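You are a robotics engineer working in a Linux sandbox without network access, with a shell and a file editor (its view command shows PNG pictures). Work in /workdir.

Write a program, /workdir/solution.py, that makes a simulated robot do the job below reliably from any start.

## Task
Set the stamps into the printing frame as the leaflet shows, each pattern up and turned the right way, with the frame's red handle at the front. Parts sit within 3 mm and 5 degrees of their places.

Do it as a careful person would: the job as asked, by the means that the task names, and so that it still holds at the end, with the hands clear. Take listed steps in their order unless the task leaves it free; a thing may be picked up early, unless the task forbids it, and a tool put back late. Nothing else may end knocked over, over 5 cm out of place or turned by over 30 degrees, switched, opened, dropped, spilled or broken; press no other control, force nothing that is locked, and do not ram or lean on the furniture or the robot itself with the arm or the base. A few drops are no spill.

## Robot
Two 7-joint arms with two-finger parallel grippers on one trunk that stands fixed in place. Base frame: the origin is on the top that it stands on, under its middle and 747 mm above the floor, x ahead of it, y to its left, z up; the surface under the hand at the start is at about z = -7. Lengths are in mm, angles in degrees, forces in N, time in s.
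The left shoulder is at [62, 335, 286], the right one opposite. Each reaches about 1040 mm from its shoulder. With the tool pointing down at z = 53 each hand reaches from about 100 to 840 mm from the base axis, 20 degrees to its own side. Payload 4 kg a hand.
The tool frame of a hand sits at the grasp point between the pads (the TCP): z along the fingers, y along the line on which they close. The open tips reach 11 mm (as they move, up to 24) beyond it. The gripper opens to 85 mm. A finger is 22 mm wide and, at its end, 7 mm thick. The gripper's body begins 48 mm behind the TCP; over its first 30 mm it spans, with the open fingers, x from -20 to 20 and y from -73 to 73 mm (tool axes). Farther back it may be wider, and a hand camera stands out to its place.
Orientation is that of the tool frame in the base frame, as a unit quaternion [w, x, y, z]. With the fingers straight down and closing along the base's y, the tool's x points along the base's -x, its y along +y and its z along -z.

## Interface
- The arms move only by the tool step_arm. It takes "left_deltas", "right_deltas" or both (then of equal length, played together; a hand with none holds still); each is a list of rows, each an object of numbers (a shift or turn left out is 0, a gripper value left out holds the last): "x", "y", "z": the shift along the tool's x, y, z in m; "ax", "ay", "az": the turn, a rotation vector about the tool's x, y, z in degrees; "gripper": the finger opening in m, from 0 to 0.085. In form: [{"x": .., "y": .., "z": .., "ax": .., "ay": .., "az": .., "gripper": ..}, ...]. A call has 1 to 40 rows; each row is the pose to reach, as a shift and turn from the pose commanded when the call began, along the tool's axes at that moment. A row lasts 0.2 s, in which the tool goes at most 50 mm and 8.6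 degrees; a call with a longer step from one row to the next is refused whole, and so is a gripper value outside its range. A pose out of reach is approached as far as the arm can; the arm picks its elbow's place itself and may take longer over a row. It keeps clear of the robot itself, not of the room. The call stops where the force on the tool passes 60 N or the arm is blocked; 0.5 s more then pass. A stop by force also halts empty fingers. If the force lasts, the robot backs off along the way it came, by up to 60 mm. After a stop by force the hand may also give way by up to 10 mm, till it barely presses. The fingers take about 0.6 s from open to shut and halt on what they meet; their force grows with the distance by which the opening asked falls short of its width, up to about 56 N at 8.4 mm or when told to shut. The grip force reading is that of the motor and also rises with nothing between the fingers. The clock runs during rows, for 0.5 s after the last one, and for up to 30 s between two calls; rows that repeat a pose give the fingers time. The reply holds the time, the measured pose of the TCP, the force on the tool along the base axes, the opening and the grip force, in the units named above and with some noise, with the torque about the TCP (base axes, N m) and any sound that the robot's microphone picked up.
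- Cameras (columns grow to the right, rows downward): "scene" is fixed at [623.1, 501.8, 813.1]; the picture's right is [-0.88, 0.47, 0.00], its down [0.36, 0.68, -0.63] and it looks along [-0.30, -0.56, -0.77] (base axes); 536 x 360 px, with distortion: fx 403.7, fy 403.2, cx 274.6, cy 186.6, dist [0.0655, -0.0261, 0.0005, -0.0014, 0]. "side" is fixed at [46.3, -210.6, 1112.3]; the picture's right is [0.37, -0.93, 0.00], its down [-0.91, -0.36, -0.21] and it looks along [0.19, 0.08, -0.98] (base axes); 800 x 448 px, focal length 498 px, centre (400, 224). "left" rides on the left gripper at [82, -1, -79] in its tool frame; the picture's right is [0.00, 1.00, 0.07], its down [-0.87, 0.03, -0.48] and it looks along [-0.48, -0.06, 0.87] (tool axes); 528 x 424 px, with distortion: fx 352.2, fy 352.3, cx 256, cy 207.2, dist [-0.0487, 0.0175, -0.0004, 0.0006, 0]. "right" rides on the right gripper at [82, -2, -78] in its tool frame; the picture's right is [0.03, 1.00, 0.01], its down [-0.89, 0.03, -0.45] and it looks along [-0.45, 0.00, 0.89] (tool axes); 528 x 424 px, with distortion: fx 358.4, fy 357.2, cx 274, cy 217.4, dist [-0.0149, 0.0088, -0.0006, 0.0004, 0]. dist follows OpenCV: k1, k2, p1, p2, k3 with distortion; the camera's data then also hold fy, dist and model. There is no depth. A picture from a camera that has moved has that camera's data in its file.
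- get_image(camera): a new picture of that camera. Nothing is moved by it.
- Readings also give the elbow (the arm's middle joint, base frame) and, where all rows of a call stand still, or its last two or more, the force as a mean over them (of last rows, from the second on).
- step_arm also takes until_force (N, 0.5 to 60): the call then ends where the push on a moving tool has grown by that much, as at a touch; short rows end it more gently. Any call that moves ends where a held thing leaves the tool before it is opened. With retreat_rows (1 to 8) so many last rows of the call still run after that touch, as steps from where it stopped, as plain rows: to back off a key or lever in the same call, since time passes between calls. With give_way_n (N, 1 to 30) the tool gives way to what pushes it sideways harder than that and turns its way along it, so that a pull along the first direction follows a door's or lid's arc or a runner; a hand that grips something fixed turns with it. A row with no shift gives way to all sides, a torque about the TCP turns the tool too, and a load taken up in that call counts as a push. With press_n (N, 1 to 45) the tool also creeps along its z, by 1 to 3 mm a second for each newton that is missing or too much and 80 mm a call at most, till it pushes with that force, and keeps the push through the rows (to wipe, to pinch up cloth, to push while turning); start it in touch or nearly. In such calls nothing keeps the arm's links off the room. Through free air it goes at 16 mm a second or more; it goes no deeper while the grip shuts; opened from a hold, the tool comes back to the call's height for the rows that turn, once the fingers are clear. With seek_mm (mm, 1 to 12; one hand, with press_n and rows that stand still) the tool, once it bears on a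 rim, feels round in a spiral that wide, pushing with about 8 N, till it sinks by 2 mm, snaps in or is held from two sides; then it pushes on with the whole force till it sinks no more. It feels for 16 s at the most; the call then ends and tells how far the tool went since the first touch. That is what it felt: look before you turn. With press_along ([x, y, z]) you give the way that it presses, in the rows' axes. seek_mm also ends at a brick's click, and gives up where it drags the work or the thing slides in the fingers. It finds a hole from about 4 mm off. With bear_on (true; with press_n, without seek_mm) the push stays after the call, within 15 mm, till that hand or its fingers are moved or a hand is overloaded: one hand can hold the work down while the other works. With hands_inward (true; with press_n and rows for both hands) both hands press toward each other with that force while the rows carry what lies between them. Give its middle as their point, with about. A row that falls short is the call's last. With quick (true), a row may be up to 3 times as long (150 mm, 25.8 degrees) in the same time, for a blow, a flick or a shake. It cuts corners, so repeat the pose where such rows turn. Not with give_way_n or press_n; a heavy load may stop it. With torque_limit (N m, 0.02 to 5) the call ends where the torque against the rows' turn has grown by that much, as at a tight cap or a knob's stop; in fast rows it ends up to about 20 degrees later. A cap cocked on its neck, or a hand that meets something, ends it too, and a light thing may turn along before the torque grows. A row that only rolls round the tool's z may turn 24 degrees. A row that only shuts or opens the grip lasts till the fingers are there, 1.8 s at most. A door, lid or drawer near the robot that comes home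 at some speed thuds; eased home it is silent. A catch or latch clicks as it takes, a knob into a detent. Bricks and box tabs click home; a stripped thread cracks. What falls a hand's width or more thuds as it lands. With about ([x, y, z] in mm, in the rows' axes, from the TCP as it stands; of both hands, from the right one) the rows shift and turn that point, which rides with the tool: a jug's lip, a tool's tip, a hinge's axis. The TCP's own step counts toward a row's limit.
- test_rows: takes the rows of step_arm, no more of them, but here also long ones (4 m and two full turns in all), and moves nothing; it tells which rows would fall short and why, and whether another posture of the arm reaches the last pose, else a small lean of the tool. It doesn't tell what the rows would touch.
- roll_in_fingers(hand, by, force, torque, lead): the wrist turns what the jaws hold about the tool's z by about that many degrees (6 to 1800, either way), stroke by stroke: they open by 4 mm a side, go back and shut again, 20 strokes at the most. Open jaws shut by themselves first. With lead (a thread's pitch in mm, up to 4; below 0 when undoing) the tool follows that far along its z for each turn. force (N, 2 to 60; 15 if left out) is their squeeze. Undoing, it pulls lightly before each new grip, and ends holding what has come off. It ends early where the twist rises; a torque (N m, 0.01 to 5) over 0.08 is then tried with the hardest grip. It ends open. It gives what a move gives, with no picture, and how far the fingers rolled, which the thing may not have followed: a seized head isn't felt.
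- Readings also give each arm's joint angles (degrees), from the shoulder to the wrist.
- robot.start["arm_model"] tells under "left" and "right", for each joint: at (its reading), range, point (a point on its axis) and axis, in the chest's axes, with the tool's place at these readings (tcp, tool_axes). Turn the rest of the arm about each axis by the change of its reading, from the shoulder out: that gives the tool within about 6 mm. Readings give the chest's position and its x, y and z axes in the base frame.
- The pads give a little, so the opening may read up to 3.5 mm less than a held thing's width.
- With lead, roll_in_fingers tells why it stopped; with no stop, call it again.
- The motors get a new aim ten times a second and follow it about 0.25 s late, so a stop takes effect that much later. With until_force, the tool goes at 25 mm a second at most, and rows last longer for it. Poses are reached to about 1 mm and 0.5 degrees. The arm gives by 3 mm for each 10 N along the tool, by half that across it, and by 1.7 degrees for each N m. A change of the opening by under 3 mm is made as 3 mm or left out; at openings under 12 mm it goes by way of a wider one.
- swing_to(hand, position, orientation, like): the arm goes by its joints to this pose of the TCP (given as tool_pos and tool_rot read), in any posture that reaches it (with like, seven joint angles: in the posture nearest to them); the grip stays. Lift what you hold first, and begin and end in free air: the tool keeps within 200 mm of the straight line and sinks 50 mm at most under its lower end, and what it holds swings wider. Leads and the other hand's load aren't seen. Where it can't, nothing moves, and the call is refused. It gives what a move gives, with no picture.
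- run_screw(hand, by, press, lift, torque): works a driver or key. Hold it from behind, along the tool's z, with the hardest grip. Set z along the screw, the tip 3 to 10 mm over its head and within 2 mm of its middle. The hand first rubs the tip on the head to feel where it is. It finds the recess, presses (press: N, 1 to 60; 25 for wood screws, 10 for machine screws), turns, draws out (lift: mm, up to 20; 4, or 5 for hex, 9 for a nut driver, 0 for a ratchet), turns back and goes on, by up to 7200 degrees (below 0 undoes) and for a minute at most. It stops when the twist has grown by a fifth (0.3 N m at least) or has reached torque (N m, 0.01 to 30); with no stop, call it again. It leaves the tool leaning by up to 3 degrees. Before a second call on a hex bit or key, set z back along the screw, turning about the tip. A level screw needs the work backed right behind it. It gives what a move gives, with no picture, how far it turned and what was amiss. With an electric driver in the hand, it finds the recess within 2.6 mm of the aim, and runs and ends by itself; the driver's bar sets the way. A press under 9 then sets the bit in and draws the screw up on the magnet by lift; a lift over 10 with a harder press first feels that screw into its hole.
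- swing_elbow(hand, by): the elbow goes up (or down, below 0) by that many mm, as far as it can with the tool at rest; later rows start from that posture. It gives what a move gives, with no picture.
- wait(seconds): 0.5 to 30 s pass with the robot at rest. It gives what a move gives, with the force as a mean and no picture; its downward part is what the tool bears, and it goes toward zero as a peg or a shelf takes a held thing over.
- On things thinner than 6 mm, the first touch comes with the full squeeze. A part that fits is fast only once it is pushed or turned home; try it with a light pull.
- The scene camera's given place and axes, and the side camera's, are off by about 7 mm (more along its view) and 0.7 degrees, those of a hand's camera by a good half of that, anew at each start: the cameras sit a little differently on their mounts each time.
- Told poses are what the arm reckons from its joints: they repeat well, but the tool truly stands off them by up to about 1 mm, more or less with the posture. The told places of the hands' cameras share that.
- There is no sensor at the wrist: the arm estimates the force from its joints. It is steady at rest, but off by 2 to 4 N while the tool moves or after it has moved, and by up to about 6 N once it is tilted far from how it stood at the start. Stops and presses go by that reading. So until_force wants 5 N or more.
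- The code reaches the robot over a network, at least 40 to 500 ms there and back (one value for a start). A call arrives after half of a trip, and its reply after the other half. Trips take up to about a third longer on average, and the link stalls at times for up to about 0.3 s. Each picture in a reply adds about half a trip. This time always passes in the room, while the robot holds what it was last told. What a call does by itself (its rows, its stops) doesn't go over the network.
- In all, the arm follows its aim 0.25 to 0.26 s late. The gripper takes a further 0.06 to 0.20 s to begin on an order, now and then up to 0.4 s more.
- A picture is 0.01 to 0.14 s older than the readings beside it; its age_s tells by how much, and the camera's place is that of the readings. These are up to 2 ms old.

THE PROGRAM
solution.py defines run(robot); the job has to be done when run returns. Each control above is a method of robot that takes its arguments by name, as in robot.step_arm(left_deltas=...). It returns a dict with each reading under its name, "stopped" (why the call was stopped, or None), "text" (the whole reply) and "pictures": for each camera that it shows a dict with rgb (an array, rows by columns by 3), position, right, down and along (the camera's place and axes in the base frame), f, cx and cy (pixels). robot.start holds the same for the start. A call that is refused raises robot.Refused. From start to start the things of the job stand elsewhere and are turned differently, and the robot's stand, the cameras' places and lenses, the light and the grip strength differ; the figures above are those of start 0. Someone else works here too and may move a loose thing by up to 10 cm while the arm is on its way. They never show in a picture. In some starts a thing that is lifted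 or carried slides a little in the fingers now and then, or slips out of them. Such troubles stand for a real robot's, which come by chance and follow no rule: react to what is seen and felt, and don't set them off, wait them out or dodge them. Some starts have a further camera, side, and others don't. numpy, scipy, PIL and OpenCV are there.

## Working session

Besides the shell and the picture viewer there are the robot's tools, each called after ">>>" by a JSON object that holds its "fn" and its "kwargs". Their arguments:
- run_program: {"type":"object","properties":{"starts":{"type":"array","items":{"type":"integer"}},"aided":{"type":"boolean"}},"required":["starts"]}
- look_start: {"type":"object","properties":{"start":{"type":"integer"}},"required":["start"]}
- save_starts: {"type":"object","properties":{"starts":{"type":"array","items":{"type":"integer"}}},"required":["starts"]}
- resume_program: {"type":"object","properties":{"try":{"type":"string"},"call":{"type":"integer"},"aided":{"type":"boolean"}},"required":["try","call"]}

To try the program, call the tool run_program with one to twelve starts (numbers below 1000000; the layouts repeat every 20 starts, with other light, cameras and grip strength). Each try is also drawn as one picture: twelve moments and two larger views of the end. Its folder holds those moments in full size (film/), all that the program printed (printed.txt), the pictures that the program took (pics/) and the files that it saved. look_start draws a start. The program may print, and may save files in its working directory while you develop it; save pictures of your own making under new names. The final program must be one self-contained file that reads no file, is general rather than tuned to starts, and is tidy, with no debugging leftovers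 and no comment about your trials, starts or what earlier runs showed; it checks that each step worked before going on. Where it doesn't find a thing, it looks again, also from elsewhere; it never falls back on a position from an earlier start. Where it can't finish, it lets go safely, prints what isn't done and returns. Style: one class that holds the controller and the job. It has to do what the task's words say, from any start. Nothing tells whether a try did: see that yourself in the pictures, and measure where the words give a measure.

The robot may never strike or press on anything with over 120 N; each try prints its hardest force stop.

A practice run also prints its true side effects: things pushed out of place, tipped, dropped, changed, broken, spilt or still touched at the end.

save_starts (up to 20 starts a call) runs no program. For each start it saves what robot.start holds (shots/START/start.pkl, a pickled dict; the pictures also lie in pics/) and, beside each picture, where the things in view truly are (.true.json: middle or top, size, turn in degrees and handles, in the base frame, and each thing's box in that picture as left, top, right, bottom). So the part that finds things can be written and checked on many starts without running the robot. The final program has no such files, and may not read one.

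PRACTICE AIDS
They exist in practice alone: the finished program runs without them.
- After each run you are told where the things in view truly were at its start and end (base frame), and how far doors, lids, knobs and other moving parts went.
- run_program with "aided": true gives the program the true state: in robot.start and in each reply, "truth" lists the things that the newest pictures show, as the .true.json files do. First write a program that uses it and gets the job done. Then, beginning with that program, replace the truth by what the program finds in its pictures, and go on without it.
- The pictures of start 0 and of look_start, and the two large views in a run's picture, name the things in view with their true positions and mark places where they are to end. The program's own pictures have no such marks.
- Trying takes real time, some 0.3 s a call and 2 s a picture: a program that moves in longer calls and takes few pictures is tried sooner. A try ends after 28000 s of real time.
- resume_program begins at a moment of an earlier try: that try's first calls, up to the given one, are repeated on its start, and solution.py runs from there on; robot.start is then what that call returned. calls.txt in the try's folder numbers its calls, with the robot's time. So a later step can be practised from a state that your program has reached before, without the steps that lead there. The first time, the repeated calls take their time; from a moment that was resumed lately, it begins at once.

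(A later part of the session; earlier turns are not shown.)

View /workdir/tmp/an1.png

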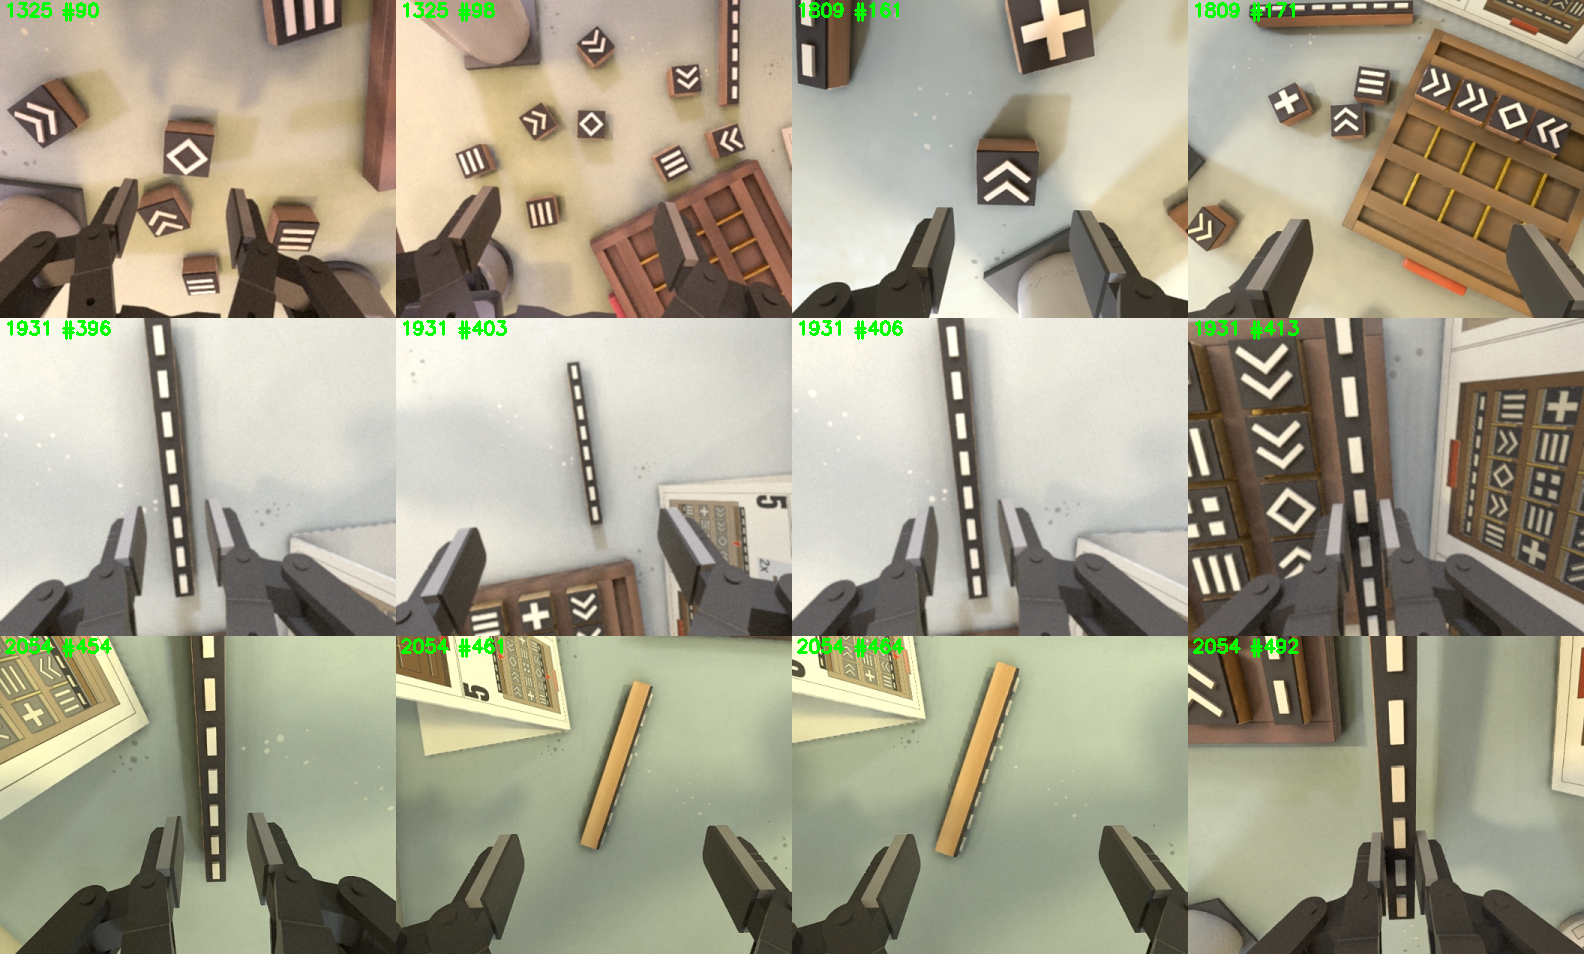

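View /workdir/tmp/an2.png

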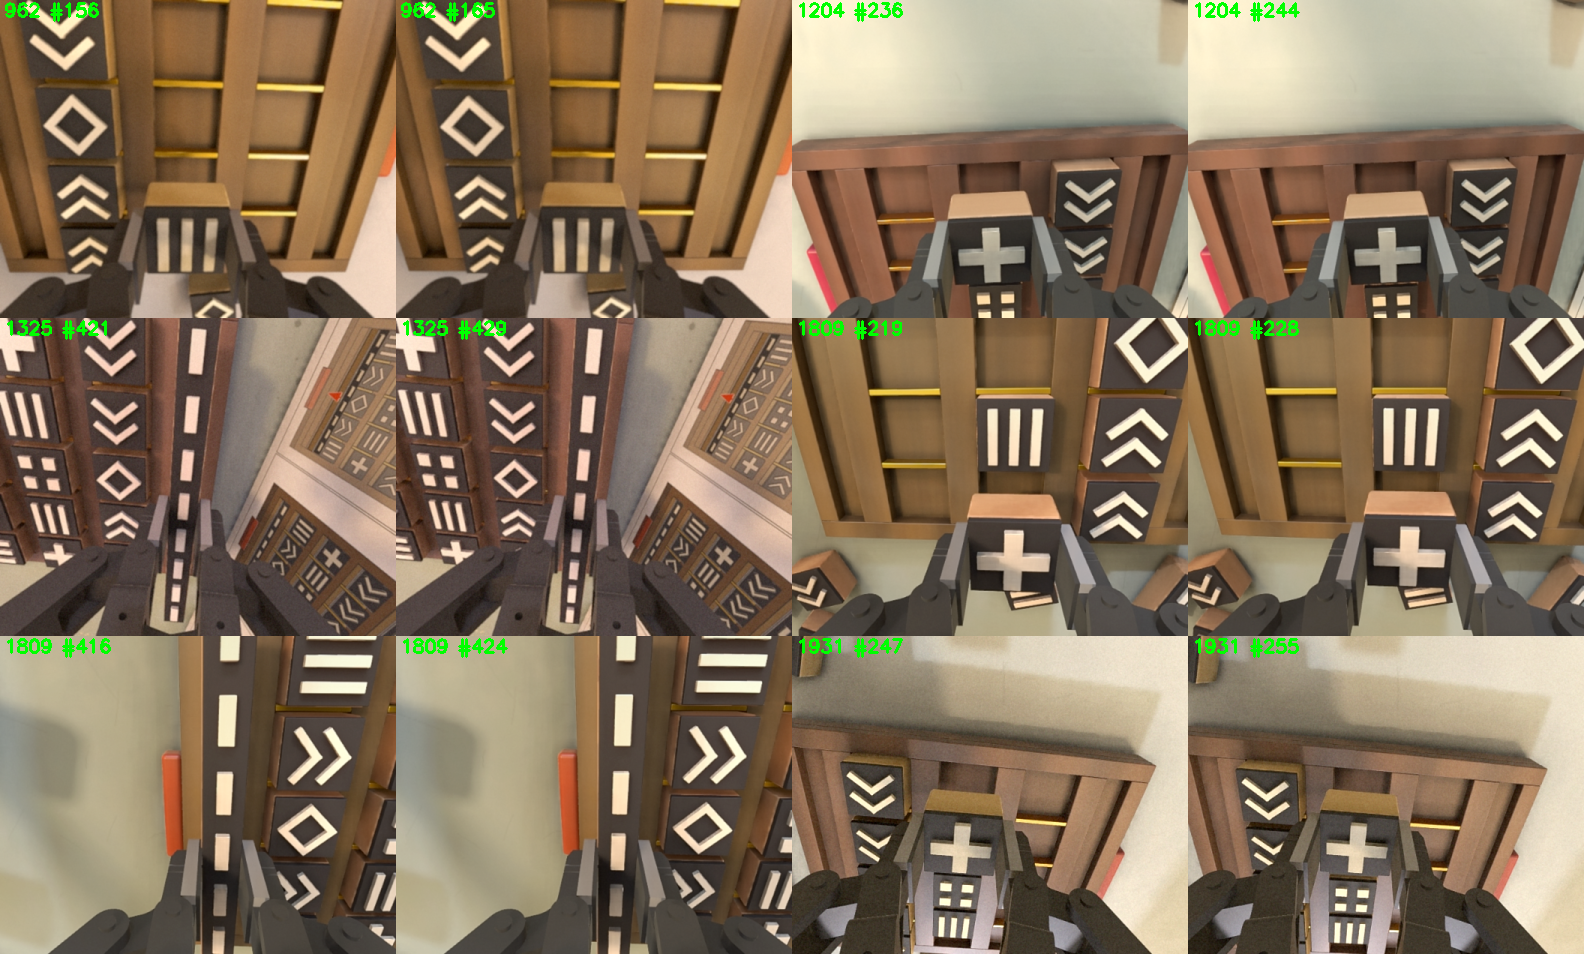

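```bash
cd /workdir && for s in 730 841 1083 1446 1567 1688 2054; do echo $s; awk '{c=$4=="step_arm"?"s":$4=="test_rows"?"t":$4=="get_image"?"| ":"e"; printf "%s",c}' runs/033_start$s/calls.txt; echo; done; python - <<'EOF'
import cv2,glob,numpy as np
def sheet(L,name,n):
    I=[]
    for s,k,c in L:
        fs=sorted(glob.glob(f'runs/033_start{s}/pics/*.png')); i=[j for j,f in enumerate(fs) if f'/{k:03d}_' in f][0]
        for f in fs[i:i+c]:
            im=cv2.imread(f).astype(np.float32)
            im=(255*(im/np.percentile(im,99.5)).clip(0,1)**.8).astype(np.uint8); im=cv2.resize(im,(396,318),interpolation=cv2.INTER_AREA)
            cv2.putText(im,f'{s} #{f.split("/")[-1][:-4]}',(4,16),0,.6,(0,255,0),2); I.append(im)
    I+=[I[0]*0]*(-len(I)%n); cv2.imwrite(name,np.vstack([np.hstack(I[i:i+n]) for i in range(0,len(I),n)]))
sheet([(1809,370,4),(1325,120,3),(1446,340,1),(1688,351,4),(1083,368,4)],'tmp/an3.png',4)
EOF
```

```text
730
etssts| ts| ts| ts| tsstss| ets| ts| ts| tss| ssts| ts| ts| ts| ts| ts| ssssts| tssss| ts| ssssts| tssss| ts| ssssts| tssss| ts| ssssts| tssss| tssetss| ssssts| tssss| ts| ssssts| tssss| ttts| ssssts| tssss| ts| ssssets| tssss| tss| ssssetss| tssss| ts| ssssts| tssss| ts| ssssts| tssss| ts| ssssts| tssss| ts| sssstss| tssss| tsstss| ssssets| tssss| ts| ssssts| tssss| ets| ssssts| tssss| ts| ssssts| tssss| ts| ts
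841
etssts| ts| ts| ts| tsstss| ts| ts| ts| tss| ssets| ts| tsetsss| ts| ts| ts| ssssts| tssss| ts| ssssts| tssss| ts| ssssts| tssss| ts| ssssts| tssss| tss| sssstss| tssss| tss| sssstss| tssss| ts| ssssts| tssss| ts| ssssts| tssss| ts| ssssts| tssss| ts| ssssts| tssss| ts| ssssts| tssss| tts| ssssts| tssss| tsststses| ssssets| tssss| tsets| ssssts| tssss| tsestss| ssssetss| tssss| ts| sssstss| tssss| ts| ssssts| tssss| ts| tss
1083
tssts| ts| ts| ts| tsstss| ts| ets| ets| etss| sstsesetsss| ts| ts| ts| ts| tss| ssssts| tssss| ts| ssssts| tssss| tss| sssstss| tssss| ts| ssssts| tssss| tss| sssstss| tssss| ts| ssssts| tssss| ts| ssssts| tssss| ttss| sssstss| tssss| tss| sssstss| tssss| tts| ssssets| tssss| tssets| ssssetss| tssss| tsets| ssssts| tssss| ttts| ssssts| tssss| tttsstses| ssssets| tssss| tssettss| ssssets| ssssts| sssstss| tssss| tss| ssssts| tssss| ets| ssssts| tssss| ts| ts
1446
tssts| ts| ts| ts| tsstss| ets| ts| ts| tss| ssts| ts| ts| ts| ts| ts| ssssts| tssss| ts| ssssets| tssss| ts| ssssts| tssss| ts| ssssts| tssss| tsstses| ssssts| tssss| etss| sssstss| tssss| ts| ssssts| tssss| ts| ssssts| tssss| ts| ssssts| tssss| ts| ssssts| tssss| ts| ssssts| tssss| ts| ssssts| tssss| tss| sssstss| tsssss| ts| ssssts| tssss| tssttsesss| sssstts| ssssts| tssss| ts| ssssts| tsssss| ts| ssssts| tssss| ts| ts
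1567
setsss| | | tssts| ts| ts| ts| tssetss| ts| ts| ts| tss| ssts| ts| ts| ts| ts| ts| ssssts| tssss| ts| ssssts| tssss| ts| ssssets| tssss| tss| ssssetss| tssss| tstses| ssssts| tssss| ts| ssssts| tssss| ts| ssssts| tssss| ts| ssssts| tssss| tss| sssstss| tssss| ts| ssssets| tssss| ts| ssssts| tssss| ts| sssstses| tssss| etsestss| ssssets| tssss| ts| sssstss| tssss| ets| ssssts| ssssttttts| sssstss| tssss| tss| ssssts| tssss| ts| ssssets| tssss| ts| ts
1688
tssts| ts| ts| ts| tsstss| ts| ets| ets| ets| sstsetsss| ts| ts| ts| ts| ets| ssssts| tssss| tsets| ssssts| tssss| ts| ssssets| tssss| ts| ssssts| tssss| ts| ssssts| tssss| ts| ssssts| tssss| ts| ssssts| tssss| ts| ssssts| tssss| tssetses| ssssets| tssss| ts| ssssets| tssss| ts| ssssts| tssss| ts| ssssts| tssss| tss| sssstss| tssss| tssetss| ssssets| tssss| tssts| ssssts| ssssts| sssstsetss| ssssets| tssss| tss| sssstss| tssss| tssts| ssssts| tssss| ts| ts
2054
tssts| ts| ts| ts| tsstss| ts| ts| ts| tss| ts| tsestss| ts| ts| ts| tssetss| ts| ts| ets| etss| ssts| ts| etstsss| ets| tttttttttssstss| tsets| ssssts| tssss| ts| ssssts| tssss| ts| ssssts| tssss| ts| ssssts| tssss| tsstsss| ssssets| tssss| tss| ssssts| tssss| ts| sssstss| tssss| ts| ssssts| tssss| tss| ssssts| tssss| tsetss| ssssets| tssss| ts| ssssts| tssss| tsstss| ssssetss| tssss| tssetss| ssssts| tssss| ts| ssssts| tssss| tttts| sssstss| tssss| tss| ssssts| tssss| ts| ssssts| ts| etsssssstsstsssssstsesests| ssssts| ssssts| tssss| ts| tses
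```

View /workdir/tmp/an3.png

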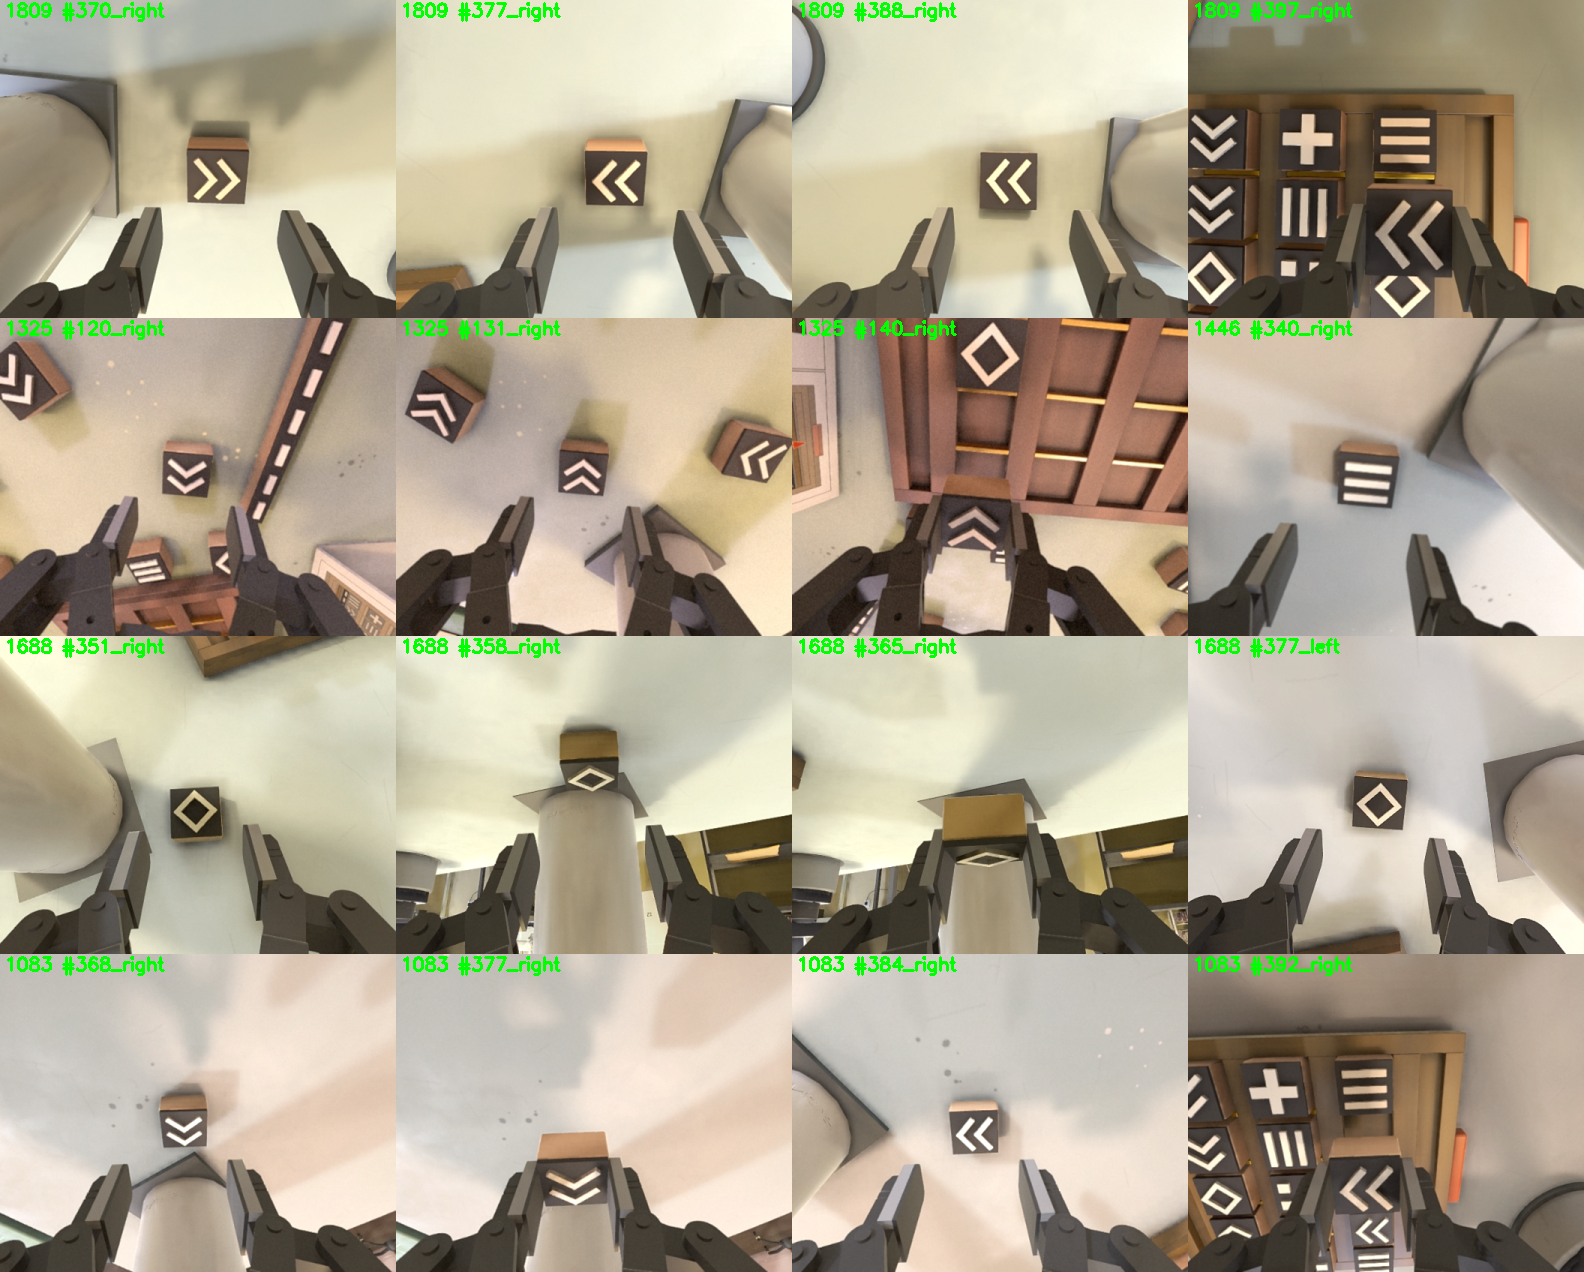

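```bash
cd /workdir && python - <<'EOF'
import cv2,glob,numpy as np
I=[]
for s,k in [(962,321),(1204,358),(1567,352)]:
    fs=sorted(glob.glob(f'runs/033_start{s}/pics/*.png')); i=[j for j,f in enumerate(fs) if f'/{k:03d}_' in f][0]
    for f in fs[i:i+3]:
        im=cv2.resize(cv2.imread(f),(330,265),interpolation=cv2.INTER_AREA)
        cv2.putText(im,f'{s} #{f.split("/")[-1][:-4]}',(4,16),0,.5,(0,255,0),2); I.append(im)
cv2.imwrite('tmp/an4.png',np.vstack([np.hstack(I[i:i+3]) for i in (0,3,6)]))
EOF
cmp solution.py runs/033_start2054/solution.py && echo "solution.py is the file that was tried"; grep -nE "open\(|pickle|truth|imwrite|import os|sleep" solution.py; grep -c "^class " solution.py; grep -n "print(" solution.py
```

```text
solution.py is the file that was tried
1
1787:                print(f"Stopped: {reason}.")
1789:        print(f"Not set: {'; '.join(undone)}." if undone else "All stamps and both strips are set in the frame.")
```

View /workdir/tmp/an4.png

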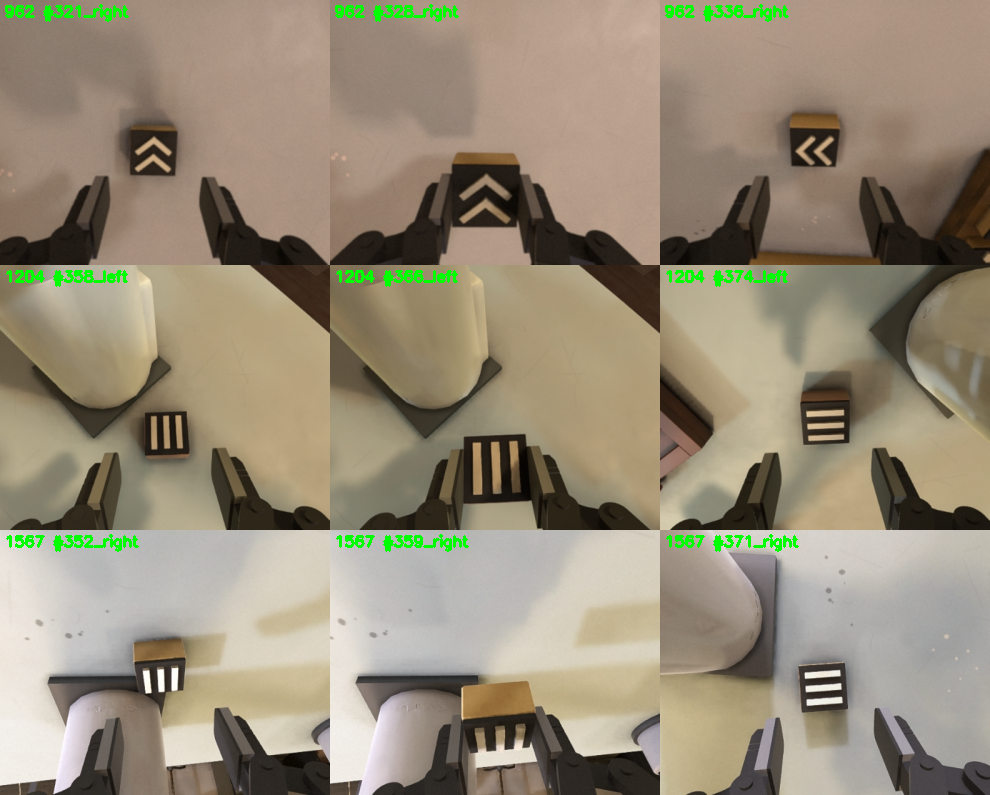

